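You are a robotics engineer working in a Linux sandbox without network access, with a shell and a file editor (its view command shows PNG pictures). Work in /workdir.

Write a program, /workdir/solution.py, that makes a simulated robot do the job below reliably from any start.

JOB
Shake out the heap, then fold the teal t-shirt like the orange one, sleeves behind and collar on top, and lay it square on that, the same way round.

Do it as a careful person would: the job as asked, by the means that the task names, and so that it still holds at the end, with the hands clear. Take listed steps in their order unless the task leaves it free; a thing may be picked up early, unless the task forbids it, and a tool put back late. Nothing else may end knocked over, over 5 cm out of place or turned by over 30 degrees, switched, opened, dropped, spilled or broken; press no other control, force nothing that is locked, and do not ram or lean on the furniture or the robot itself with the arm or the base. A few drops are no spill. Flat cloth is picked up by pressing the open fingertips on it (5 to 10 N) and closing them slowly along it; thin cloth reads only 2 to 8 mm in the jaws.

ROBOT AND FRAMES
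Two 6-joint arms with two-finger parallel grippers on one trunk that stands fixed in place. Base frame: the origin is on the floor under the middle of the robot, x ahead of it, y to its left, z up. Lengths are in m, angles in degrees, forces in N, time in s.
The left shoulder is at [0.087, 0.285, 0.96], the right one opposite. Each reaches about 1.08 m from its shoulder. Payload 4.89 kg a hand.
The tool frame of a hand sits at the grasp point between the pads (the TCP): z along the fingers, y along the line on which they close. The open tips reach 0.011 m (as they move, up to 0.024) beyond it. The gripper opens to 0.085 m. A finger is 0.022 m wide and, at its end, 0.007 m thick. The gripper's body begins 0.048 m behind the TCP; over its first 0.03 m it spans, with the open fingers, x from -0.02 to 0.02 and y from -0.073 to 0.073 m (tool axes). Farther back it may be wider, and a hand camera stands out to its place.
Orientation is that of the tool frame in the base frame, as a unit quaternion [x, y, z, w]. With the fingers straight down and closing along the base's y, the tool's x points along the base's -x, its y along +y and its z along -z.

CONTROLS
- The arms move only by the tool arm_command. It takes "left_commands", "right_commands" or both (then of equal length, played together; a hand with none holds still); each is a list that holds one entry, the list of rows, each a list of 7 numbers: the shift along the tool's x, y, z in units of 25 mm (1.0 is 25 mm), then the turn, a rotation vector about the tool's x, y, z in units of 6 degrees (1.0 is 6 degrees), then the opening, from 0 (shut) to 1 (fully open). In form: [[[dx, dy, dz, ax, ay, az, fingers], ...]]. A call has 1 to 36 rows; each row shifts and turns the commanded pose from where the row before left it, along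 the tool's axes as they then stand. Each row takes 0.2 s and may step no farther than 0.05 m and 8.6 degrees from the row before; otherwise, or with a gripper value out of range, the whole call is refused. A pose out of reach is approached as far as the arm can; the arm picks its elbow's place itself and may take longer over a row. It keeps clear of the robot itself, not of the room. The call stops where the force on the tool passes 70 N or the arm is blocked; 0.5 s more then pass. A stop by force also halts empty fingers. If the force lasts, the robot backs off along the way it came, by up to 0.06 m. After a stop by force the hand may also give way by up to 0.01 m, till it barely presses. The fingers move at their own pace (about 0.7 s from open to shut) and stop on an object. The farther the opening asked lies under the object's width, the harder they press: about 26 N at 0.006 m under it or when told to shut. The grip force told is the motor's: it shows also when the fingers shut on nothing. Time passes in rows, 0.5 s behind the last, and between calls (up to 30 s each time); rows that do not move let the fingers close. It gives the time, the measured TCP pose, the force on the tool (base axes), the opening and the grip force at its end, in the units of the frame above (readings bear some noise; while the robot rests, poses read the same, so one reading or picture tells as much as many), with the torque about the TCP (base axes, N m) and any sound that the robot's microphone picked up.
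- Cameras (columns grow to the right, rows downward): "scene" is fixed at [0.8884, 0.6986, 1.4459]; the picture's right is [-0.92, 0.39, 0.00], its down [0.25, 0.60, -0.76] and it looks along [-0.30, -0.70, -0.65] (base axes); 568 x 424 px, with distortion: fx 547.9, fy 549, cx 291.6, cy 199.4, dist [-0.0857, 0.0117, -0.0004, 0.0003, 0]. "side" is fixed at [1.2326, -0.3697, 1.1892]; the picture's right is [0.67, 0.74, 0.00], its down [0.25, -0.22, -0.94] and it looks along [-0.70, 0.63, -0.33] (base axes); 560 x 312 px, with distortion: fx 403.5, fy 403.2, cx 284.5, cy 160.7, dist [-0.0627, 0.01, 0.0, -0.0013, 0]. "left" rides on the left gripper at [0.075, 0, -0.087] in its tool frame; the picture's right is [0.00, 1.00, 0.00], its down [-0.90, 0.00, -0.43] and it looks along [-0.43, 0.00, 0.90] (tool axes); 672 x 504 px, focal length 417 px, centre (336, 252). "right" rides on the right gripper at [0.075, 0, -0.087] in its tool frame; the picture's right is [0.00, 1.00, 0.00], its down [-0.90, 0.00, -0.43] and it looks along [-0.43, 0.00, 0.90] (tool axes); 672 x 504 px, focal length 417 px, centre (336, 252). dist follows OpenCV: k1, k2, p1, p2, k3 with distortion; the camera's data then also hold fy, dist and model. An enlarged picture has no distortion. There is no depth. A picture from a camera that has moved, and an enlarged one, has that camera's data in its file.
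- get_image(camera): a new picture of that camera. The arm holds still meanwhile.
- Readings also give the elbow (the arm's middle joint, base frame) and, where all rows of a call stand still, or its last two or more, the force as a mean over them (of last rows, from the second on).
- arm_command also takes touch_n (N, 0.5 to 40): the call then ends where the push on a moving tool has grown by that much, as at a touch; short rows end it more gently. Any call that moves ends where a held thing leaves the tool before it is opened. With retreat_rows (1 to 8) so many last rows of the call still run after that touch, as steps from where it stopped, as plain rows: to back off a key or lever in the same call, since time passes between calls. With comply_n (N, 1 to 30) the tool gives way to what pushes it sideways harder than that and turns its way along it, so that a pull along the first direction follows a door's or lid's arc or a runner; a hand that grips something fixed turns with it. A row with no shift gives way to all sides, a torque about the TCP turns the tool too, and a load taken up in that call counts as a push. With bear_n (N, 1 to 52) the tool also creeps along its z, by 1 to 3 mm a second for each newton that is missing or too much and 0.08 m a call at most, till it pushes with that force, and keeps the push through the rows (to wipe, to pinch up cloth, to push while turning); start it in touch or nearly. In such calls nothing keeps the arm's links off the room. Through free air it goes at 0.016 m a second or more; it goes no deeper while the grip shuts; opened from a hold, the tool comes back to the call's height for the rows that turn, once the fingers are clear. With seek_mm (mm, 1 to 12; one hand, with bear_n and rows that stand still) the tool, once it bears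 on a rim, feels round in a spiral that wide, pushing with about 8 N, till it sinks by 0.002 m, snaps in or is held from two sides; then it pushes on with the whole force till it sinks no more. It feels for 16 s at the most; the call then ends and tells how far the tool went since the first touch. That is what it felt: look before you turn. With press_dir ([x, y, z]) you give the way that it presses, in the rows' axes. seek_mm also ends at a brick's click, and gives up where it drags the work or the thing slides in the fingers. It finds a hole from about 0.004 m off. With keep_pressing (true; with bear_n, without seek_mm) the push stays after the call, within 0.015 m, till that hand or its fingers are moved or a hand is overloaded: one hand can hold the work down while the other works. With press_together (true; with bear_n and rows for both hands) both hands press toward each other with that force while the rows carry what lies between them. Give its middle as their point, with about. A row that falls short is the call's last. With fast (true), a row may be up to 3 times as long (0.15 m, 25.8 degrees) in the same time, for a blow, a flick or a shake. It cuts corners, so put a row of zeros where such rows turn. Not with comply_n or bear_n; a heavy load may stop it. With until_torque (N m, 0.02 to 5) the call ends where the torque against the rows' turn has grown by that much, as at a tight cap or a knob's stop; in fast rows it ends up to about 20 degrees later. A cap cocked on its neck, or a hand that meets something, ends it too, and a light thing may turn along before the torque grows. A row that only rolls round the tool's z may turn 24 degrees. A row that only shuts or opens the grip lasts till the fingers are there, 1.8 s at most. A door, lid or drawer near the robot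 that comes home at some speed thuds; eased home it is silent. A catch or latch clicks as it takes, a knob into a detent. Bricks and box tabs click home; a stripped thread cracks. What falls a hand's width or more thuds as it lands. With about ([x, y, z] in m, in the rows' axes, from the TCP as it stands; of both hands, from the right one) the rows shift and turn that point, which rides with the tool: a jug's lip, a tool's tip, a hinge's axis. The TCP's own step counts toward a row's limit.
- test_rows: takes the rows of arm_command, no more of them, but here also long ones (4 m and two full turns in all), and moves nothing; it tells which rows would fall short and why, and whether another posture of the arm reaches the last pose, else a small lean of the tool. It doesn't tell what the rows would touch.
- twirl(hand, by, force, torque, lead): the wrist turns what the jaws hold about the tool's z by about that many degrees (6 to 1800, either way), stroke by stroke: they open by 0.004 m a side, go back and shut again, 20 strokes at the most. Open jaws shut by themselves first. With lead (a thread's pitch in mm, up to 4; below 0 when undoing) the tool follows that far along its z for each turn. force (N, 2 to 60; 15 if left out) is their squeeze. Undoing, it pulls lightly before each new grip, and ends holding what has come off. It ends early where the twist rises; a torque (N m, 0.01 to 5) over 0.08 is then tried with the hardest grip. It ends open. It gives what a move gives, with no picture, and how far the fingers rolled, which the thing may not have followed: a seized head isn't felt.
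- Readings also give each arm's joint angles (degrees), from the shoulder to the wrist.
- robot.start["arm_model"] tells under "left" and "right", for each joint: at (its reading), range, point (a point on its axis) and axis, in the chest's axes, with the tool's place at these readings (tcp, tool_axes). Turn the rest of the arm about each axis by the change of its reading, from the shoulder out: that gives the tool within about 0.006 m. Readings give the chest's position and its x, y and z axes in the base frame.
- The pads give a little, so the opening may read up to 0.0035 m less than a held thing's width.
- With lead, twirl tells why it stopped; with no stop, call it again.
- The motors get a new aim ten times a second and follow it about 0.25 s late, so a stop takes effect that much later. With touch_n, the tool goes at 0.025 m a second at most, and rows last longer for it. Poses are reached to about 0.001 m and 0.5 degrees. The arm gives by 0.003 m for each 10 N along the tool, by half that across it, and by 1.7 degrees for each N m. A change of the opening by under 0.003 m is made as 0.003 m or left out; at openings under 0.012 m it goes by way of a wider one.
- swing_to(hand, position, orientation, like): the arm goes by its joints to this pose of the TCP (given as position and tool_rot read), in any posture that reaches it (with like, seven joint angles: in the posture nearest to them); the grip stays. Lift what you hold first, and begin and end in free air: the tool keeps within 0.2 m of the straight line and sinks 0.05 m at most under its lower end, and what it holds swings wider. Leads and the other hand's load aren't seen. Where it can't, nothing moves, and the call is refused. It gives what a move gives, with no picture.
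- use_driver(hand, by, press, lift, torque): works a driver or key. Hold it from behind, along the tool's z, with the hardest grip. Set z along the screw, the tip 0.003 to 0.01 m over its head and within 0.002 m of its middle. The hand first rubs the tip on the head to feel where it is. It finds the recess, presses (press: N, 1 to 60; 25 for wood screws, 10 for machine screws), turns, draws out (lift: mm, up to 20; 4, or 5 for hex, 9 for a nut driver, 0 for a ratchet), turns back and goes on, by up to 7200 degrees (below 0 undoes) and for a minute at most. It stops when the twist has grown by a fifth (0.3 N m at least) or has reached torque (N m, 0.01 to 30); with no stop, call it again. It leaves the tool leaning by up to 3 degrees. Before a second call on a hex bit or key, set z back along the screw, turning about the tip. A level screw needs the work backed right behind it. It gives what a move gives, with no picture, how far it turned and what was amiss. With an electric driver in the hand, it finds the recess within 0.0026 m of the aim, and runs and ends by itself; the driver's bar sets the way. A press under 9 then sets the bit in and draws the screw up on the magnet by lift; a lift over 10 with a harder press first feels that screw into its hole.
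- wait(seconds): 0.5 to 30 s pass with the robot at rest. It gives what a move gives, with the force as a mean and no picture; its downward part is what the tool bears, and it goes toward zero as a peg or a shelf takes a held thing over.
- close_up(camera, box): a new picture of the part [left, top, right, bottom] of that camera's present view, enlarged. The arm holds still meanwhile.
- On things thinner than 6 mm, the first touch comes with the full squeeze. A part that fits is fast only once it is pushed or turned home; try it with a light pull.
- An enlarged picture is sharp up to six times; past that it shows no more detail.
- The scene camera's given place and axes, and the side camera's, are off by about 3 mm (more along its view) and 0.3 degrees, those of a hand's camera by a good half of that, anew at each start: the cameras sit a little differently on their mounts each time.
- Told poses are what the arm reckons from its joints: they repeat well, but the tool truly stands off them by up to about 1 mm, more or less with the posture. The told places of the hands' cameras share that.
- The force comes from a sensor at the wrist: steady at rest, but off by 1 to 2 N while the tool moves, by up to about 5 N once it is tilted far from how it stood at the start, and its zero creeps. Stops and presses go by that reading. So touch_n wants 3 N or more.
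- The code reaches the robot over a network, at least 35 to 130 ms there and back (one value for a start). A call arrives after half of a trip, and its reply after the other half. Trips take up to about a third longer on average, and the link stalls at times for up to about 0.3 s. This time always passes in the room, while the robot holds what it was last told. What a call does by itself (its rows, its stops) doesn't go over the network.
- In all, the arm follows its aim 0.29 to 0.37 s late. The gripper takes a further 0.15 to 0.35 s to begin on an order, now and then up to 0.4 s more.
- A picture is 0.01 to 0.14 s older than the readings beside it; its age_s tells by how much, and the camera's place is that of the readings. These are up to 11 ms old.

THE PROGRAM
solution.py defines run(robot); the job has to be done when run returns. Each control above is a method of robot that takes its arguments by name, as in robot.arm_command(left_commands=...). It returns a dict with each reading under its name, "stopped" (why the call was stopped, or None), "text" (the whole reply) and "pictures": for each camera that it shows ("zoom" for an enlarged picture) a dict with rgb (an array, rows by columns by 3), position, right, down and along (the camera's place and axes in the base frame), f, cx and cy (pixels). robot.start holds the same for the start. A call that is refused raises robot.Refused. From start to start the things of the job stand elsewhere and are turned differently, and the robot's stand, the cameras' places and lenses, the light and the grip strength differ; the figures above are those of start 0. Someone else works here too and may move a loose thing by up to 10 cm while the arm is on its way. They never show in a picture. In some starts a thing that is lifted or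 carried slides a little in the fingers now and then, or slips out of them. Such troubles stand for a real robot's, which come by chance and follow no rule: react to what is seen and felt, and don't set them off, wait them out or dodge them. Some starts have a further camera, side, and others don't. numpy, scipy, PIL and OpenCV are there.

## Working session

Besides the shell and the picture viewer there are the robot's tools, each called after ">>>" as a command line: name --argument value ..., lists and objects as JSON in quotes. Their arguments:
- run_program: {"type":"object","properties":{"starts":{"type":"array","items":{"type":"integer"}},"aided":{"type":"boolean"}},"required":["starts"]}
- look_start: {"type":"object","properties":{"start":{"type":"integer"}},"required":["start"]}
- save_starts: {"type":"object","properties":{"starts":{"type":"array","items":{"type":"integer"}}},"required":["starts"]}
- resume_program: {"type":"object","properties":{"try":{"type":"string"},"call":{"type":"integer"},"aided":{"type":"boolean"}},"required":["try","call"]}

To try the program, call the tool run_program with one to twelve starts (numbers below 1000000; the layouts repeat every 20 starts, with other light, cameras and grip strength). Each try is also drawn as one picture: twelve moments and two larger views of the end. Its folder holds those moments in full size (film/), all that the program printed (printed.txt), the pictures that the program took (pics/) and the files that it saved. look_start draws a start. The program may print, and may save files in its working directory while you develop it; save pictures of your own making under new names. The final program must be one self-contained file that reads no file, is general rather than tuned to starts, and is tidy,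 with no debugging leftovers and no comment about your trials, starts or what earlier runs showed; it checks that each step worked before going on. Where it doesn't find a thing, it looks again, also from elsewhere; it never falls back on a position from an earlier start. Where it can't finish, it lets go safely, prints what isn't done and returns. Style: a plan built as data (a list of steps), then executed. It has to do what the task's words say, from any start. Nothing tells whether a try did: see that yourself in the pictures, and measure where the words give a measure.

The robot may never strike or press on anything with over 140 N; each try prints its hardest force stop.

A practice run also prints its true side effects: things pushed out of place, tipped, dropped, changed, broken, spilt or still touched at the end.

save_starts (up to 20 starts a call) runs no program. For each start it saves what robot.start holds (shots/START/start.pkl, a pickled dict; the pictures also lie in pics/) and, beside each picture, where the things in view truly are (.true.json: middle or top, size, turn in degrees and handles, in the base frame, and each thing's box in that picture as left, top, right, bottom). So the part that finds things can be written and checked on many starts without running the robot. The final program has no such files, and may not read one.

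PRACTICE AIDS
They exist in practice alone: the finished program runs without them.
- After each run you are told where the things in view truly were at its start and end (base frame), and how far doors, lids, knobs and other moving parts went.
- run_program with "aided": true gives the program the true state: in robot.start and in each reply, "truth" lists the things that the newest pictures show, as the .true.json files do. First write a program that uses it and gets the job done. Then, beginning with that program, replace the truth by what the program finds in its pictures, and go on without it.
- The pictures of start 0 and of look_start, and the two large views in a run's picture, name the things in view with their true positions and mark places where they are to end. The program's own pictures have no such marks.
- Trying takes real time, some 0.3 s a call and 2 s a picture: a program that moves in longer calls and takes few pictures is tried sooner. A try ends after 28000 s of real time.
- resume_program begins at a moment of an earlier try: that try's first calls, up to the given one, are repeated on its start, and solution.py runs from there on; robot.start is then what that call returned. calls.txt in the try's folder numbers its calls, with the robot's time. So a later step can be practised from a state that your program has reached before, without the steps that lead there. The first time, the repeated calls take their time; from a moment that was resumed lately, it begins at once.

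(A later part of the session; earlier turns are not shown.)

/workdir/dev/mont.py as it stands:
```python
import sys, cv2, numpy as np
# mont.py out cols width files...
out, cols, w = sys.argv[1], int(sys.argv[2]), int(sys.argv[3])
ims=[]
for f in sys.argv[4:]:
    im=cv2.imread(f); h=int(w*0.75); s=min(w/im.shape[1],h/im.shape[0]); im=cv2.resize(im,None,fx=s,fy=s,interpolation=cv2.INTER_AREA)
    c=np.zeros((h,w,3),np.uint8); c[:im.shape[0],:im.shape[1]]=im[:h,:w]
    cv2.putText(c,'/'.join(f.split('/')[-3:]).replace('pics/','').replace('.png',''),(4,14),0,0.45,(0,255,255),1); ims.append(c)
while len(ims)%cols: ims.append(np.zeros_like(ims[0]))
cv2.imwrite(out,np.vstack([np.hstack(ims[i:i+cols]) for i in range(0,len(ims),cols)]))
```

>>> run_program --starts '[0,1,2,3,4,5,6,7,8,9,10,11]' --aided true

```text
start 0: the program ran to its end; ended at 43 s after 21 calls; force stops 0; side effects: none; picture: runs/006_start0/film.png
truly, at the start (base frame, m): teal t-shirt middle [0.781, 0.22, 0.775], its own corners (two of the hem, then the upper outer ends) [[0.862, 0.215, 0.742], [0.786, 0.197, 0.741], [0.764, 0.318, 0.741], [0.842, 0.147, 0.744]], the middle of its top edge [0.69, 0.273, 0.741], 17% lying open; green lead plug middle [0.633, -0.169, 0.746], turned -1.0 degrees; white lead plug middle [0.669, -0.219, 0.746], turned -1.0 degrees; red lead plug middle [0.705, -0.239, 0.746], turned -1.0 degrees; folded orange t-shirt middle [0.784, 0.542, 0.775], turned -102.0 degrees; blue lead plug middle [0.777, -0.269, 0.746], turned -1.0 degrees; black lead plug middle [0.741, -0.329, 0.746], turned -1.0 degrees; folded grey t-shirt middle [0.788, 0.545, 0.754], turned -103.0 degrees; laundry tray middle [0.788, 0.542, 0.746], turned -102.0 degrees
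truly, at the end (base frame, m): teal t-shirt middle [0.863, 0.147, 0.748], its own corners (two of the hem, then the upper outer ends) [[0.724, -0.001, 0.742], [0.935, -0.125, 0.742], [0.664, 0.127, 0.745], [0.837, 0.352, 0.753]], the middle of its top edge [0.855, 0.343, 0.742], 54% lying open; green lead plug middle [0.633, -0.169, 0.746], turned -1.0 degrees; white lead plug middle [0.669, -0.219, 0.746], turned -1.0 degrees; red lead plug middle [0.705, -0.239, 0.746], turned -1.0 degrees; black lead plug middle [0.741, -0.329, 0.746], turned -1.0 degrees; blue lead plug middle [0.777, -0.269, 0.746], turned -1.0 degrees

start 1: the program ran to its end; ended at 42 s after 21 calls; force stops 0; side effects: none; picture: runs/006_start1/film.png
truly, at the start (base frame, m): teal t-shirt middle [0.781, 0.22, 0.775], its own corners (two of the hem, then the upper outer ends) [[0.862, 0.215, 0.742], [0.786, 0.197, 0.741], [0.764, 0.318, 0.741], [0.842, 0.147, 0.744]], the middle of its top edge [0.69, 0.273, 0.741], 17% lying open; green lead plug middle [0.633, -0.169, 0.746], turned -1.0 degrees; white lead plug middle [0.669, -0.219, 0.746], turned -1.0 degrees; red lead plug middle [0.705, -0.239, 0.746], turned -1.0 degrees; folded orange t-shirt middle [0.777, 0.54, 0.775], turned -96.0 degrees; folded grey t-shirt middle [0.781, 0.544, 0.754], turned -97.0 degrees; laundry tray middle [0.781, 0.541, 0.746], turned -96.0 degrees; blue lead plug middle [0.777, -0.269, 0.746], turned -1.0 degrees
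truly, at the end (base frame, m): teal t-shirt middle [0.905, 0.118, 0.756], its own corners (two of the hem, then the upper outer ends) [[0.949, -0.092, 0.755], [0.961, -0.105, 0.754], [0.763, 0.185, 0.741], [0.776, 0.188, 0.754]], the middle of its top edge [0.966, 0.361, 0.748], 35% lying open; green lead plug middle [0.633, -0.169, 0.746], turned -1.0 degrees; white lead plug middle [0.669, -0.219, 0.746], turned -1.0 degrees; red lead plug middle [0.705, -0.239, 0.746], turned -1.0 degrees; black lead plug middle [0.741, -0.329, 0.746], turned -1.0 degrees; blue lead plug middle [0.777, -0.269, 0.746], turned -1.0 degrees

start 2: the program ran to its end; ended at 63 s after 32 calls; force stops 0; side effects: none; picture: runs/006_start2/film.png
truly, at the start (base frame, m): teal t-shirt middle [0.799, 0.24, 0.775], its own corners (two of the hem, then the upper outer ends) [[0.718, 0.245, 0.742], [0.794, 0.263, 0.741], [0.816, 0.142, 0.741], [0.738, 0.313, 0.744]], the middle of its top edge [0.89, 0.187, 0.741], 17% lying open; green lead plug middle [0.633, -0.169, 0.746], turned -1.0 degrees; white lead plug middle [0.669, -0.219, 0.746], turned -1.0 degrees; red lead plug middle [0.705, -0.239, 0.746], turned -1.0 degrees; blue lead plug middle [0.777, -0.269, 0.746], turned -1.0 degrees; folded orange t-shirt middle [0.767, 0.633, 0.775], turned -78.0 degrees; black lead plug middle [0.741, -0.329, 0.746], turned -1.0 degrees; folded grey t-shirt middle [0.77, 0.637, 0.754], turned -80.0 degrees; laundry tray middle [0.771, 0.634, 0.746], turned -79.0 degrees
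truly, at the end (base frame, m): teal t-shirt middle [0.859, 0.131, 0.747], its own corners (two of the hem, then the upper outer ends) [[0.742, 0.037, 0.763], [0.94, -0.094, 0.743], [1.042, 0.228, 0.763], [0.597, 0.238, 0.748]], the middle of its top edge [0.868, 0.335, 0.742], 73% lying open; green lead plug middle [0.633, -0.169, 0.746], turned -1.0 degrees; white lead plug middle [0.669, -0.219, 0.746], turned -1.0 degrees; red lead plug middle [0.705, -0.239, 0.746], turned -1.0 degrees; black lead plug middle [0.741, -0.329, 0.746], turned -1.0 degrees; blue lead plug middle [0.777, -0.269, 0.746], turned -1.0 degrees

start 3: the program ran to its end; ended at 42 s after 21 calls; force stops 0; side effects: none; picture: runs/006_start3/film.png
truly, at the start (base frame, m): teal t-shirt middle [0.781, 0.22, 0.775], its own corners (two of the hem, then the upper outer ends) [[0.862, 0.215, 0.742], [0.786, 0.197, 0.741], [0.764, 0.318, 0.741], [0.842, 0.147, 0.744]], the middle of its top edge [0.69, 0.273, 0.741], 17% lying open; folded orange t-shirt middle [0.781, 0.591, 0.775], turned -85.0 degrees; folded grey t-shirt middle [0.784, 0.595, 0.754], turned -86.0 degrees; laundry tray middle [0.785, 0.592, 0.746], turned -85.0 degrees; green lead plug middle [0.633, -0.169, 0.746], turned -1.0 degrees; white lead plug middle [0.669, -0.219, 0.746], turned -1.0 degrees; red lead plug middle [0.705, -0.239, 0.746], turned -1.0 degrees; blue lead plug middle [0.777, -0.269, 0.746], turned -1.0 degrees; black lead plug middle [0.741, -0.329, 0.746], turned -1.0 degrees
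truly, at the end (base frame, m): teal t-shirt middle [0.87, 0.16, 0.748], its own corners (two of the hem, then the upper outer ends) [[0.717, 0.015, 0.742], [0.955, -0.119, 0.742], [0.682, 0.14, 0.743], [0.84, 0.343, 0.754]], the middle of its top edge [0.866, 0.353, 0.742], 52% lying open; green lead plug middle [0.633, -0.169, 0.746], turned -1.0 degrees; white lead plug middle [0.669, -0.219, 0.746], turned -1.0 degrees; red lead plug middle [0.705, -0.239, 0.746], turned -1.0 degrees; black lead plug middle [0.741, -0.329, 0.746], turned -1.0 degrees; blue lead plug middle [0.777, -0.269, 0.746], turned -1.0 degrees

start 4: the program ran to its end; ended at 18 s after 11 calls; force stops 0; side effects: te tee is still touched; picture: runs/006_start4/film.png
truly, at the start (base frame, m): teal t-shirt middle [0.781, 0.22, 0.775], its own corners (two of the hem, then the upper outer ends) [[0.862, 0.215, 0.742], [0.786, 0.197, 0.741], [0.764, 0.318, 0.741], [0.842, 0.147, 0.744]], the middle of its top edge [0.69, 0.273, 0.741], 17% lying open; green lead plug middle [0.633, -0.169, 0.746], turned -1.0 degrees; white lead plug middle [0.669, -0.219, 0.746], turned -1.0 degrees; red lead plug middle [0.705, -0.239, 0.746], turned -1.0 degrees; folded orange t-shirt middle [0.794, 0.573, 0.775], turned -110.0 degrees; folded grey t-shirt middle [0.798, 0.576, 0.754], turned -111.0 degrees; laundry tray middle [0.798, 0.573, 0.746], turned -110.0 degrees; blue lead plug middle [0.777, -0.269, 0.746], turned -1.0 degrees
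truly, at the end (base frame, m): teal t-shirt middle [0.806, 0.07, 1.4], its own corners (two of the hem, then the upper outer ends) [[0.88, 0.125, 1.332], [0.828, 0.048, 1.39], [0.831, 0.125, 1.295], [0.804, -0.011, 1.256]], the middle of its top edge [0.783, 0.133, 1.283], 11% lying open

start 5: the program ran to its end; ended at 65 s after 32 calls; force stops 0; side effects: none; picture: runs/006_start5/film.png
truly, at the start (base frame, m): teal t-shirt middle [0.799, 0.24, 0.775], its own corners (two of the hem, then the upper outer ends) [[0.718, 0.245, 0.742], [0.794, 0.263, 0.741], [0.816, 0.142, 0.741], [0.738, 0.313, 0.744]], the middle of its top edge [0.89, 0.187, 0.741], 17% lying open; green lead plug middle [0.633, -0.169, 0.746], turned -1.0 degrees; white lead plug middle [0.669, -0.219, 0.746], turned -1.0 degrees; red lead plug middle [0.705, -0.239, 0.746], turned -1.0 degrees; blue lead plug middle [0.777, -0.269, 0.746], turned -1.0 degrees; black lead plug middle [0.741, -0.329, 0.746], turned -1.0 degrees; folded orange t-shirt middle [0.766, 0.626, 0.775], turned -81.0 degrees; folded grey t-shirt middle [0.769, 0.63, 0.754], turned -83.0 degrees; laundry tray middle [0.77, 0.627, 0.746], turned -82.0 degrees
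truly, at the end (base frame, m): teal t-shirt middle [0.879, 0.16, 0.749], its own corners (two of the hem, then the upper outer ends) [[0.802, -0.041, 0.742], [0.972, -0.068, 0.758], [1.077, 0.218, 0.776], [0.654, 0.281, 0.749]], the middle of its top edge [0.875, 0.288, 0.756], 70% lying open; green lead plug middle [0.633, -0.169, 0.746], turned -1.0 degrees; white lead plug middle [0.669, -0.219, 0.746], turned -1.0 degrees; red lead plug middle [0.705, -0.239, 0.746], turned -1.0 degrees; black lead plug middle [0.741, -0.329, 0.746], turned -1.0 degrees; blue lead plug middle [0.777, -0.269, 0.746], turned -1.0 degrees

start 6: the program ran to its end; ended at 18 s after 11 calls; force stops 0; side effects: te tee is still touched; picture: runs/006_start6/film.png
truly, at the start (base frame, m): teal t-shirt middle [0.781, 0.22, 0.775], its own corners (two of the hem, then the upper outer ends) [[0.862, 0.215, 0.742], [0.786, 0.197, 0.741], [0.764, 0.318, 0.741], [0.842, 0.147, 0.744]], the middle of its top edge [0.69, 0.273, 0.741], 17% lying open; green lead plug middle [0.633, -0.169, 0.746], turned -1.0 degrees; white lead plug middle [0.669, -0.219, 0.746], turned -1.0 degrees; red lead plug middle [0.705, -0.239, 0.746], turned -1.0 degrees; blue lead plug middle [0.777, -0.269, 0.746], turned -1.0 degrees; black lead plug middle [0.741, -0.329, 0.746], turned -1.0 degrees; folded orange t-shirt middle [0.79, 0.581, 0.775], turned -73.0 degrees; folded grey t-shirt middle [0.792, 0.586, 0.754], turned -75.0 degrees
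truly, at the end (base frame, m): teal t-shirt middle [0.807, 0.071, 1.401], its own corners (two of the hem, then the upper outer ends) [[0.869, 0.121, 1.328], [0.828, 0.049, 1.388], [0.835, 0.119, 1.294], [0.808, -0.017, 1.259]], the middle of its top edge [0.799, 0.132, 1.285], 11% lying open

start 7: the program ran to its end; ended at 37 s after 21 calls; force stops 0; side effects: none; picture: runs/006_start7/film.png
truly, at the start (base frame, m): teal t-shirt middle [0.799, 0.24, 0.775], its own corners (two of the hem, then the upper outer ends) [[0.718, 0.245, 0.742], [0.794, 0.263, 0.741], [0.816, 0.142, 0.741], [0.738, 0.313, 0.744]], the middle of its top edge [0.89, 0.188, 0.741], 17% lying open; green lead plug middle [0.633, -0.169, 0.746], turned -1.0 degrees; white lead plug middle [0.669, -0.219, 0.746], turned -1.0 degrees; red lead plug middle [0.705, -0.239, 0.746], turned -1.0 degrees; blue lead plug middle [0.777, -0.269, 0.746], turned -1.0 degrees; black lead plug middle [0.741, -0.329, 0.746], turned -1.0 degrees; folded orange t-shirt middle [0.788, 0.628, 0.775], turned -116.0 degrees; folded grey t-shirt middle [0.792, 0.63, 0.754], turned -118.0 degrees; laundry tray middle [0.792, 0.627, 0.746], turned -117.0 degrees
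truly, at the end (base frame, m): teal t-shirt middle [0.875, 0.09, 0.748], its own corners (two of the hem, then the upper outer ends) [[0.728, 0.075, 0.752], [0.869, -0.109, 0.742], [0.69, -0.048, 0.747], [0.953, 0.348, 0.765]], the middle of its top edge [0.775, 0.221, 0.742], 55% lying open; green lead plug middle [0.633, -0.169, 0.746], turned -1.0 degrees; white lead plug middle [0.669, -0.219, 0.746], turned -1.0 degrees; red lead plug middle [0.705, -0.239, 0.746], turned -1.0 degrees; black lead plug middle [0.741, -0.329, 0.746], turned -1.0 degrees; blue lead plug middle [0.777, -0.269, 0.746], turned -1.0 degrees

start 8: the program ran to its end; ended at 40 s after 21 calls; force stops 0; side effects: none; picture: runs/006_start8/film.png
truly, at the start (base frame, m): teal t-shirt middle [0.781, 0.22, 0.775], its own corners (two of the hem, then the upper outer ends) [[0.862, 0.215, 0.742], [0.786, 0.197, 0.741], [0.764, 0.318, 0.741], [0.842, 0.147, 0.744]], the middle of its top edge [0.69, 0.273, 0.741], 17% lying open; green lead plug middle [0.633, -0.169, 0.746], turned -1.0 degrees; white lead plug middle [0.669, -0.219, 0.746], turned -1.0 degrees; red lead plug middle [0.705, -0.239, 0.746], turned -1.0 degrees; blue lead plug middle [0.777, -0.269, 0.746], turned -1.0 degrees; folded orange t-shirt middle [0.805, 0.593, 0.775], turned -82.0 degrees; black lead plug middle [0.741, -0.329, 0.746], turned -1.0 degrees; folded grey t-shirt middle [0.808, 0.597, 0.754], turned -83.0 degrees; laundry tray middle [0.809, 0.594, 0.746], turned -83.0 degrees
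truly, at the end (base frame, m): teal t-shirt middle [0.902, 0.126, 0.755], its own corners (two of the hem, then the upper outer ends) [[0.955, -0.084, 0.759], [0.959, -0.091, 0.757], [0.769, 0.195, 0.741], [0.766, 0.199, 0.752]], the middle of its top edge [0.943, 0.371, 0.761], 37% lying open; green lead plug middle [0.633, -0.169, 0.746], turned -1.0 degrees; white lead plug middle [0.669, -0.219, 0.746], turned -1.0 degrees; red lead plug middle [0.705, -0.239, 0.746], turned -1.0 degrees; black lead plug middle [0.741, -0.329, 0.746], turned -1.0 degrees; blue lead plug middle [0.777, -0.269, 0.746], turned -1.0 degrees

start 9: the program ran to its end; ended at 63 s after 32 calls; force stops 0; side effects: none; picture: runs/006_start9/film.png
truly, at the start (base frame, m): teal t-shirt middle [0.799, 0.24, 0.775], its own corners (two of the hem, then the upper outer ends) [[0.718, 0.245, 0.742], [0.794, 0.263, 0.741], [0.816, 0.142, 0.741], [0.738, 0.313, 0.744]], the middle of its top edge [0.89, 0.187, 0.741], 17% lying open; green lead plug middle [0.633, -0.169, 0.746], turned -1.0 degrees; white lead plug middle [0.669, -0.219, 0.746], turned -1.0 degrees; folded orange t-shirt middle [0.79, 0.661, 0.775], turned -99.0 degrees; red lead plug middle [0.705, -0.239, 0.746], turned -1.0 degrees; folded grey t-shirt middle [0.794, 0.664, 0.754], turned -101.0 degrees; laundry tray middle [0.795, 0.661, 0.746], turned -100.0 degrees; blue lead plug middle [0.777, -0.269, 0.746], turned -1.0 degrees; black lead plug middle [0.741, -0.329, 0.746], turned -1.0 degrees
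truly, at the end (base frame, m): teal t-shirt middle [0.885, 0.098, 0.748], its own corners (two of the hem, then the upper outer ends) [[0.843, -0.124, 0.764], [0.934, -0.078, 0.758], [1.075, 0.228, 0.76], [0.609, 0.175, 0.744]], the middle of its top edge [0.872, 0.295, 0.742], 70% lying open; green lead plug middle [0.633, -0.169, 0.746], turned -1.0 degrees; white lead plug middle [0.669, -0.219, 0.746], turned -1.0 degrees; red lead plug middle [0.705, -0.239, 0.746], turned -1.0 degrees; black lead plug middle [0.741, -0.329, 0.746], turned -1.0 degrees; blue lead plug middle [0.777, -0.269, 0.746], turned -1.0 degrees

start 10: the program ran to its end; ended at 18 s after 11 calls; force stops 0; side effects: te tee is still touched; picture: runs/006_start10/film.png
truly, at the start (base frame, m): teal t-shirt middle [0.781, 0.22, 0.775], its own corners (two of the hem, then the upper outer ends) [[0.862, 0.215, 0.742], [0.786, 0.197, 0.741], [0.764, 0.318, 0.741], [0.842, 0.147, 0.744]], the middle of its top edge [0.69, 0.273, 0.741], 17% lying open; green lead plug middle [0.633, -0.169, 0.746], turned -1.0 degrees; white lead plug middle [0.669, -0.219, 0.746], turned -1.0 degrees; red lead plug middle [0.705, -0.239, 0.746], turned -1.0 degrees; blue lead plug middle [0.777, -0.269, 0.746], turned -1.0 degrees; black lead plug middle [0.741, -0.329, 0.746], turned -1.0 degrees
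truly, at the end (base frame, m): teal t-shirt middle [0.806, 0.071, 1.399], its own corners (two of the hem, then the upper outer ends) [[0.871, 0.113, 1.332], [0.828, 0.046, 1.393], [0.833, 0.116, 1.289], [0.814, -0.007, 1.258]], the middle of its top edge [0.791, 0.13, 1.281], 11% lying open

start 11: the program ran to its end; ended at 62 s after 32 calls; force stops 0; side effects: none; picture: runs/006_start11/film.png
truly, at the start (base frame, m): teal t-shirt middle [0.799, 0.24, 0.775], its own corners (two of the hem, then the upper outer ends) [[0.718, 0.245, 0.742], [0.794, 0.263, 0.741], [0.816, 0.142, 0.741], [0.738, 0.313, 0.744]], the middle of its top edge [0.89, 0.187, 0.741], 17% lying open; green lead plug middle [0.633, -0.169, 0.746], turned -1.0 degrees; white lead plug middle [0.669, -0.219, 0.746], turned -1.0 degrees; red lead plug middle [0.705, -0.239, 0.746], turned -1.0 degrees; folded orange t-shirt middle [0.786, 0.628, 0.775], turned -103.0 degrees; folded grey t-shirt middle [0.79, 0.631, 0.754], turned -105.0 degrees; laundry tray middle [0.79, 0.628, 0.746], turned -104.0 degrees; blue lead plug middle [0.777, -0.269, 0.746], turned -1.0 degrees; black lead plug middle [0.741, -0.329, 0.746], turned -1.0 degrees
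truly, at the end (base frame, m): teal t-shirt middle [0.862, 0.131, 0.747], its own corners (two of the hem, then the upper outer ends) [[0.765, -0.105, 0.742], [1.015, -0.088, 0.75], [1.042, 0.224, 0.773], [0.595, 0.241, 0.744]], the middle of its top edge [0.868, 0.334, 0.742], 79% lying open; green lead plug middle [0.633, -0.169, 0.746], turned -1.0 degrees; white lead plug middle [0.669, -0.219, 0.746], turned -1.0 degrees; red lead plug middle [0.705, -0.239, 0.746], turned -1.0 degrees; black lead plug middle [0.741, -0.329, 0.746], turned -1.0 degrees; blue lead plug middle [0.777, -0.269, 0.746], turned -1.0 degrees
```

```bash
cd /workdir; cut -c1-230 runs/006_start11/log.txt; echo; cut -c1-230 runs/006_start4/log.txt; for s in 0 1 2 3 5 7 8 9; do echo $s; grep -E "length|fit_lie|side |print|TROUBLE" runs/006_start$s/log.txt | cut -c1-150; done; ls runs/006_start11
```

```text
1 1.4/2 run | L [0.654, 0.56, 1.315] o85.3 F[0, 0, 0] | R [0.55, -0.2, 1.0] o85.3 F[0, 0, 0] 
2 run get_image {'camera': 'left'} [[[0.718, 0.245, 0.742], [0.794, 0.263, 0.741], [0.816, 0.142, 0.741], [0.738, 0.313, 0.744]], [0.89, 0.187, 0.741], 0.868, 0.17]
3 3.2/5 look | L [0.657, 0.16, 1.315] o85.3 F[0, 0, 0] | R [0.55, -0.199, 1.0] o85.3 F[-1, 0, 0] 
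4 look get_image {'camera': 'left'} [[[0.718, 0.245, 0.742], [0.794, 0.263, 0.741], [0.816, 0.142, 0.741], [0.738, 0.313, 0.744]], [0.89, 0.187, 0.741], 0.868, 0.17]
5 5.9/10 lift_heap | L [0.604, 0.321, 1.19] o85.3 F[2, 0, 0] | R [0.765, 0.214, 0.932] o85.3 F[0, 0, 1] 
6 9.5/88 lift_heap | L [0.604, 0.321, 1.19] o85.3 F[1, 0, 0] | R [0.793, 0.237, 0.82] o7.1 F[0, 0, 1] 
7 13.4/218 lift_heap | L [0.604, 0.32, 1.19] o85.3 F[2, 0, 0] | R [0.76, 0.049, 1.48] o6.9 F[-2, 0, 4] 
8 take_lowest get_image {'camera': 'left'} [[[0.794, 0.045, 1.256], [0.78, 0.104, 1.379], [0.845, 0.126, 1.307], [0.752, 0.093, 1.247]], [0.876, 0.119, 1.355], 1.535, 0.11]
    lowest_tip [0.685 0.208 1.232]
9 15.3/278 take_lowest | L [0.574, 0.1, 1.273] o85.3 F[0, 0, -1] | R [0.76, 0.049, 1.479] o6.9 F[-1, 0, 4] 
10 take_lowest get_image {'camera': 'left'} [[[0.795, 0.041, 1.256], [0.78, 0.102, 1.378], [0.844, 0.125, 1.307], [0.754, 0.09, 1.246]], [0.876, 0.119, 1.354], 1.535, 0.11]
    lowest_tip [0.761 0.093 1.268]
11 18.9/388 take_lowest | L [0.765, 0.092, 1.267] o2.8 F[0, 0, -1] | R [0.76, 0.049, 1.479] o6.9 F[-1, 0, 4] 
12 21.6/495 hand_over | L [0.75, 0.211, 1.36] o2.8 F[1, -1, -2] | R [0.667, -0.027, 1.36] o84.8 F[-1, 0, 4] 
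13 23.4/532 hand_over | L [0.739, 0.2, 1.481] o2.8 F[0, -1, -2] | R [0.658, -0.103, 1.042] o84.8 F[-1, 2, 4] 
14 take_lowest get_image {'camera': 'right'} [[[0.821, 0.171, 1.16], [0.677, 0.206, 0.994], [0.781, 0.262, 1.085], [0.738, 0.196, 1.45]], [0.715, 0.231, 1.349], 1.512, 0.11]
    lowest_tip [0.685 0.248 1.017]
15 25.2/565 take_lowest | L [0.74, 0.2, 1.48] o2.8 F[1, -1, -2] | R [0.573, 0.103, 1.056] o84.8 F[-1, 0, 4] 
16 take_lowest get_image {'camera': 'right'} [[[0.813, 0.138, 1.162], [0.69, 0.183, 0.991], [0.803, 0.205, 1.077], [0.738, 0.196, 1.45]], [0.736, 0.244, 1.343], 1.512, 0.12]
    lowest_tip [0.679 0.17  1.023]
17 29.0/632 take_lowest | L [0.74, 0.2, 1.48] o2.8 F[1, -1, -2] | R [0.684, 0.172, 1.022] o3.2 F[-1, 0, 5] 
length 0.4628698107573901
18 33.5/727 lay_stretched | L [0.918, 0.355, 0.789] o2.8 F[-1, 0, 0] | R [0.92, -0.094, 0.79] o3.2 F[0, 0, 2] 
19 35.5/759 let_go | L [0.918, 0.355, 0.859] o45.2 F[-1, 1, -1] | R [0.921, -0.094, 0.86] o45.2 F[0, 0, 1] 
20 37.5/766 look | L [0.655, 0.158, 1.317] o85.3 F[-1, 0, 1] | R [0.55, -0.199, 1.002] o84.8 F[0, 0, 0] 
21 look get_image {'camera': 'left'} [[[0.713, 0.099, 0.755], [0.935, -0.126, 0.747], [0.664, 0.048, 0.75], [0.906, 0.359, 0.773]], [0.788, 0.307, 0.742], 0.787, 0.56]
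    fit_lie [0.787, 0.314, 309.337, 399.66, 0.188, 0.056]
side -1 0.10328799999999999
22 40.0/770 pinch | L [0.686, 0.051, 0.836] o41.6 F[-1, 0, 0] | R [0.954, -0.109, 0.836] o41.6 F[0, 0, 1] 
23 41.3/783 pinch | L [0.687, 0.052, 0.767] o41.6 F[0, 0, 0] | R [0.955, -0.11, 0.769] o41.6 F[0, 0, 1] 
24 44.3/843 pinch | L [0.692, 0.054, 0.766] o4.8 F[1, -1, 6] | R [0.956, -0.105, 0.767] o3.6 F[-1, 0, 8] 
25 47.6/913 lift_by_side | L [0.758, 0.228, 1.267] o4.8 F[-1, 0, -1] | R [0.76, -0.076, 1.158] o3.6 F[0, 1, 0] 
26 50.7/956 shake | L [0.758, 0.229, 1.237] o4.8 F[-1, 0, 0] | R [0.761, -0.076, 1.127] o3.6 F[0, 0, 1] 
27 run get_image {'camera': 'left'} [[[0.776, -0.097, 0.828], [0.742, -0.078, 1.11], [0.739, 0.23, 1.217], [0.804, 0.234, 0.741]], [0.752, 0.303, 0.98], 1.229, 0.13]
28 run get_image {'camera': 'scene'} [[[0.783, -0.096, 0.828], [0.742, -0.078, 1.11], [0.739, 0.23, 1.217], [0.804, 0.234, 0.741]], [0.744, 0.294, 0.978], 1.229, 0.13]
29 56.6/1052 run | L [1.05, 0.229, 0.776] o4.8 F[-1, 0, -1] | R [0.954, -0.077, 0.767] o3.2 F[-4, 0, 18] 
30 58.7/1087 let_go | L [1.051, 0.229, 0.845] o34.9 F[0, 1, -1] | R [0.954, -0.078, 0.827] o35.6 F[0, -1, 1] 
31 61.4/1097 look | L [0.653, 0.159, 1.313] o85.3 F[0, 0, 0] | R [0.551, -0.2, 1.0] o85.3 F[0, 0, 0] 
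32 look get_image {'camera': 'left'} [[[0.765, -0.105, 0.742], [1.015, -0.088, 0.75], [1.042, 0.224, 0.773], [0.595, 0.241, 0.744]], [0.868, 0.334, 0.742], 0.775, 0.79]
    fit_lie [0.856, 0.365, 271.159, -3.992, 1.02, 0.138]
print 0.002816 0.1449

1 1.5/2 run | L [0.655, 0.56, 1.315] o85.1 F[0, 0, 0] | R [0.55, -0.201, 1.0] o85.1 F[0, 0, 0] 
2 run get_image {'camera': 'left'} [[[0.862, 0.215, 0.742], [0.786, 0.197, 0.741], [0.764, 0.318, 0.741], [0.842, 0.147, 0.744]], [0.69, 0.273, 0.741], 0.868, 0.17]
3 3.3/5 look | L [0.652, 0.16, 1.316] o85.1 F[0, 0, 0] | R [0.55, -0.2, 1.0] o85.1 F[0, 0, 0] 
4 look get_image {'camera': 'left'} [[[0.862, 0.215, 0.742], [0.786, 0.197, 0.741], [0.764, 0.318, 0.741], [0.842, 0.147, 0.744]], [0.69, 0.273, 0.741], 0.868, 0.17]
5 5.9/9 lift_heap | L [0.603, 0.321, 1.191] o85.1 F[-2, 0, 0] | R [0.758, 0.203, 0.93] o85.1 F[-1, 0, 0] 
6 9.0/71 lift_heap | L [0.603, 0.322, 1.191] o85.1 F[-2, 0, 0] | R [0.776, 0.219, 0.821] o25.9 F[0, 0, 0] 
7 12.7/208 lift_heap | L [0.603, 0.321, 1.191] o85.1 F[-1, 0, 0] | R [0.76, 0.05, 1.48] o9.6 F[-2, 0, -1] 
8 take_lowest get_image {'camera': 'left'} [[[0.876, 0.122, 1.33], [0.826, 0.047, 1.39], [0.83, 0.124, 1.294], [0.789, -0.025, 1.261]], [0.782, 0.132, 1.283], 1.516, 0.12]
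    lowest_tip [0.665 0.208 1.22 ]
9 14.8/287 take_lowest | L [0.573, 0.1, 1.262] o85.1 F[-3, 2, 0] | R [0.76, 0.05, 1.48] o9.6 F[-1, -1, -1] 
10 take_lowest get_image {'camera': 'left'} [[[0.88, 0.124, 1.332], [0.827, 0.048, 1.39], [0.831, 0.124, 1.294], [0.805, -0.014, 1.258]], [0.784, 0.132, 1.282], 1.515, 0.11]
    lowest_tip [0.738 0.105 1.274]
11 17.5/375 take_lowest | L [0.743, 0.103, 1.274] o0.0 F[-4, 1, 0] | R [0.76, 0.051, 1.48] o9.6 F[-2, -1, -1] 
TROUBLE the left hand holds no cloth
0
length 0.4923767072351663
    fit_lie [0.735, 0.031, 28.927, 117.696, 0.229, 0.144]
side None 0.100392
1
length 0.4883331464260063
    fit_lie [1.061, 0.12, 185.952, 432.228, 0.223, 0.627]
side None 0.05978
2
length 0.4702248171325355
    fit_lie [0.733, 0.307, 314.281, 401.947, 0.222, 0.062]
side -1 0.114824
25 50.7/975 lift_by_side | L [0.761, 0.231, 1.266] o3.9 F[0, 0, 0] | R [0.761, -0.078, 1.157] o4.4 F[1, 0, -1] 
    fit_lie [0.7, -0.009, 48.33, -0.007, 1.013, 0.265]
print 0.003284 0.132928
3
length 0.4680435003208866
    fit_lie [0.785, -0.017, 41.972, 127.595, 0.184, 0.176]
side None 0.094736
5
length 0.4826625642927586
    fit_lie [0.712, 0.301, 314.439, 404.219, 0.228, 0.063]
side -1 0.11072
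25 50.4/987 lift_by_side | L [0.761, 0.232, 1.265] o4.4 F[0, -1, 0] | R [0.761, -0.078, 1.156] o1.5 F[0, 0, 1] 
    fit_lie [0.898, 0.377, 263.711, 0.135, 1.003, 0.286]
print 0.002404 0.12472
7
length 0.4642268762116052
    fit_lie [0.749, 0.226, 324.182, 418.537, 0.239, 0.081]
side None 0.10070799999999999
8
length 0.4944798476315537
    fit_lie [1.063, 0.098, 182.009, 431.67, 0.223, 0.565]
side None 0.062596
9
length 0.4729837470780577
    fit_lie [0.747, 0.304, 313.078, 403.785, 0.211, 0.053]
side -1 0.104548
25 51.0/892 lift_by_side | L [0.761, 0.228, 1.267] o4.0 F[0, -2, -2] | R [0.759, -0.076, 1.158] o4.7 F[1, 3, 1] 
    fit_lie [0.845, 0.322, 275.736, 3.181, 1.023, 0.269]
print 0.002868 0.125808
c002_left.json
c002_left.png
c004_left.json
c004_left.png
c008_left.json
c008_left.png
c010_left.json
c010_left.png
c014_right.json
c014_right.png
c016_right.json
c016_right.png
c021_left.json
c021_left.png
c027_left.json
c027_left.png
c028_scene.json
c028_scene.png
c032_left.json
c032_left.png
calls.txt
film
film.png
log.txt
pics
printed.txt
solution.py
```

```bash
cd /workdir; python3 dev/mont.py mine/m.png 3 560 $(for s in 0 1 2 3 5 7 8 9 11; do echo runs/006_start$s/c021_left.png; done); python3 dev/mont.py mine/m2.png 2 672 $(for s in 2 5 9 11; do echo runs/006_start$s/c032_left.png; done)
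```

```text
(no output)
```

View /workdir/mine/m.png

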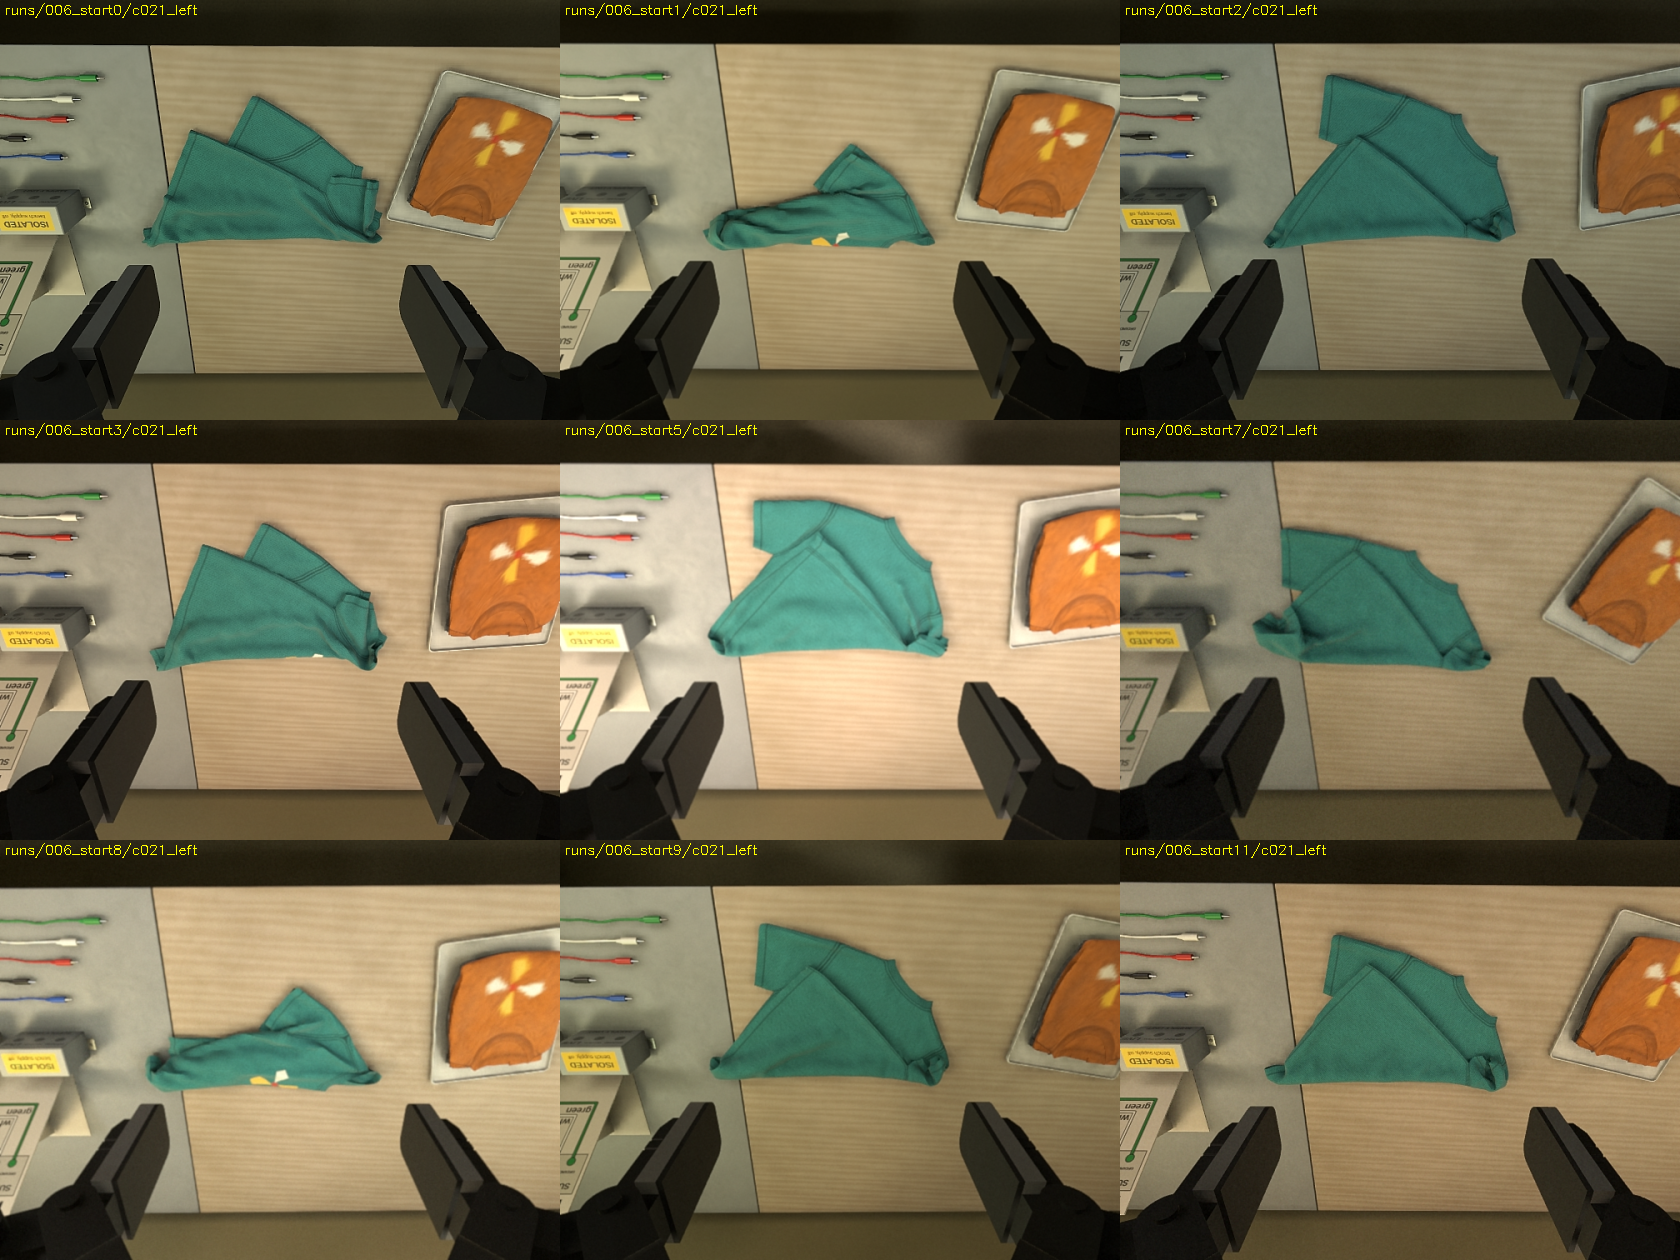

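View /workdir/mine/m2.png

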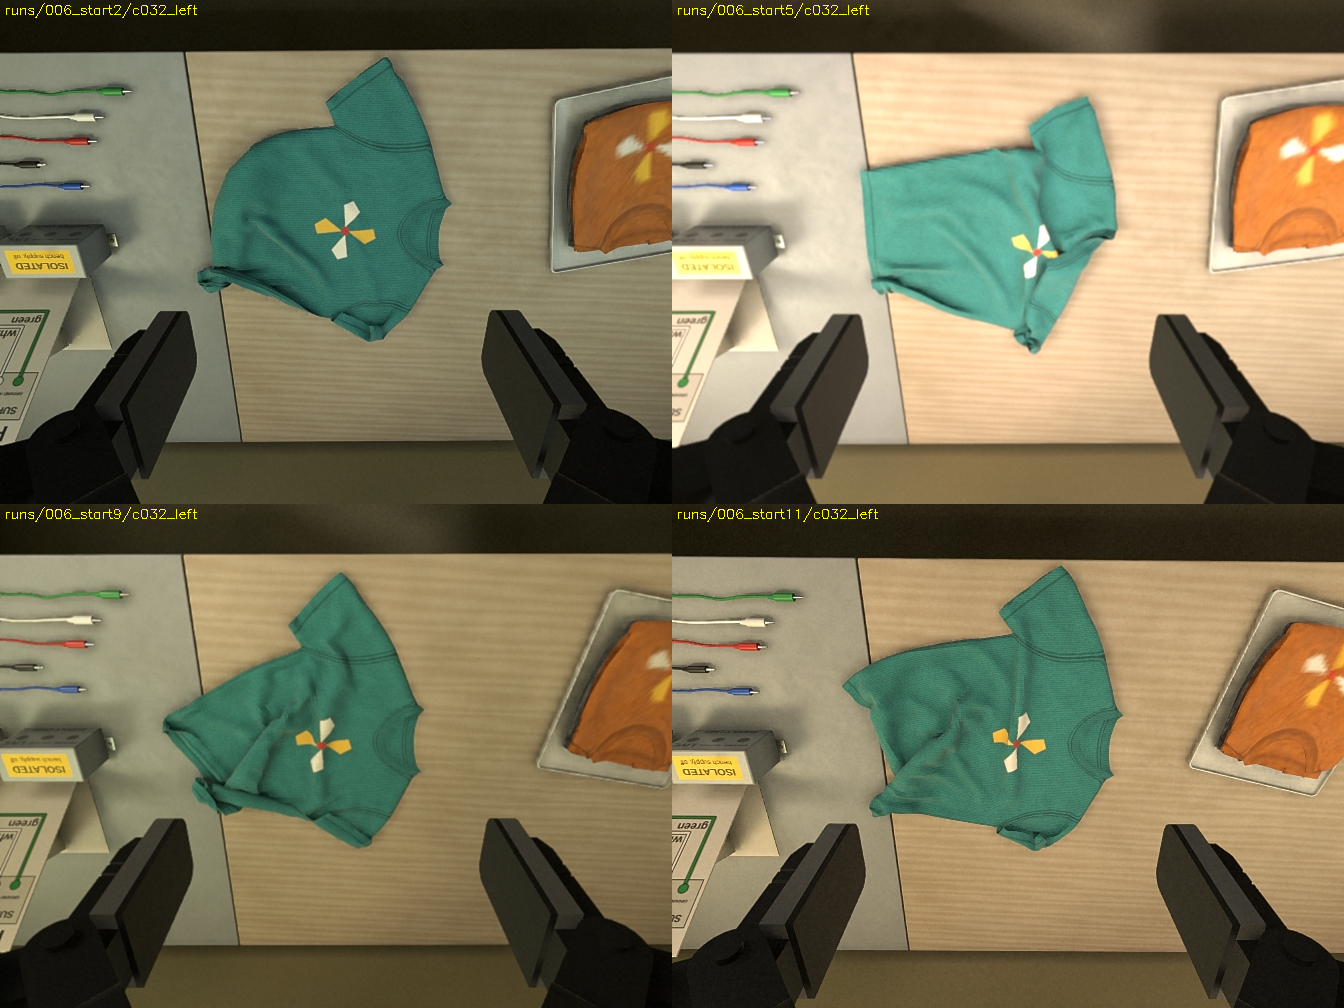

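```bash
cd /workdir; python3 dev/mont.py mine/m.png 4 480 $(for s in 2 5 9 11; do echo runs/006_start$s/c028_scene.png; done) $(for s in 2 5 9 11; do echo runs/006_start$s/c027_left.png; done); ls runs/006_start11/film runs/006_start11/pics
```

```text
runs/006_start11/film:
00_0s.png
01_6s.png
02_13s.png
03_19s.png
04_25s.png
05_34s.png
06_34s.png
07_40s.png
08_48s.png
09_51s.png
10_57s.png
11_62s.png

runs/006_start11/pics:
000_left.json
000_left.png
000_right.json
000_right.png
000_scene.json
000_scene.png
000_side.json
000_side.png
002_left.json
002_left.png
004_left.json
004_left.png
010_left.json
010_left.png
012_left.json
012_left.png
017_right.json
017_right.png
020_right.json
020_right.png
026_left.json
026_left.png
034_left.json
034_left.png
035_scene.json
035_scene.png
040_left.json
040_left.png
```

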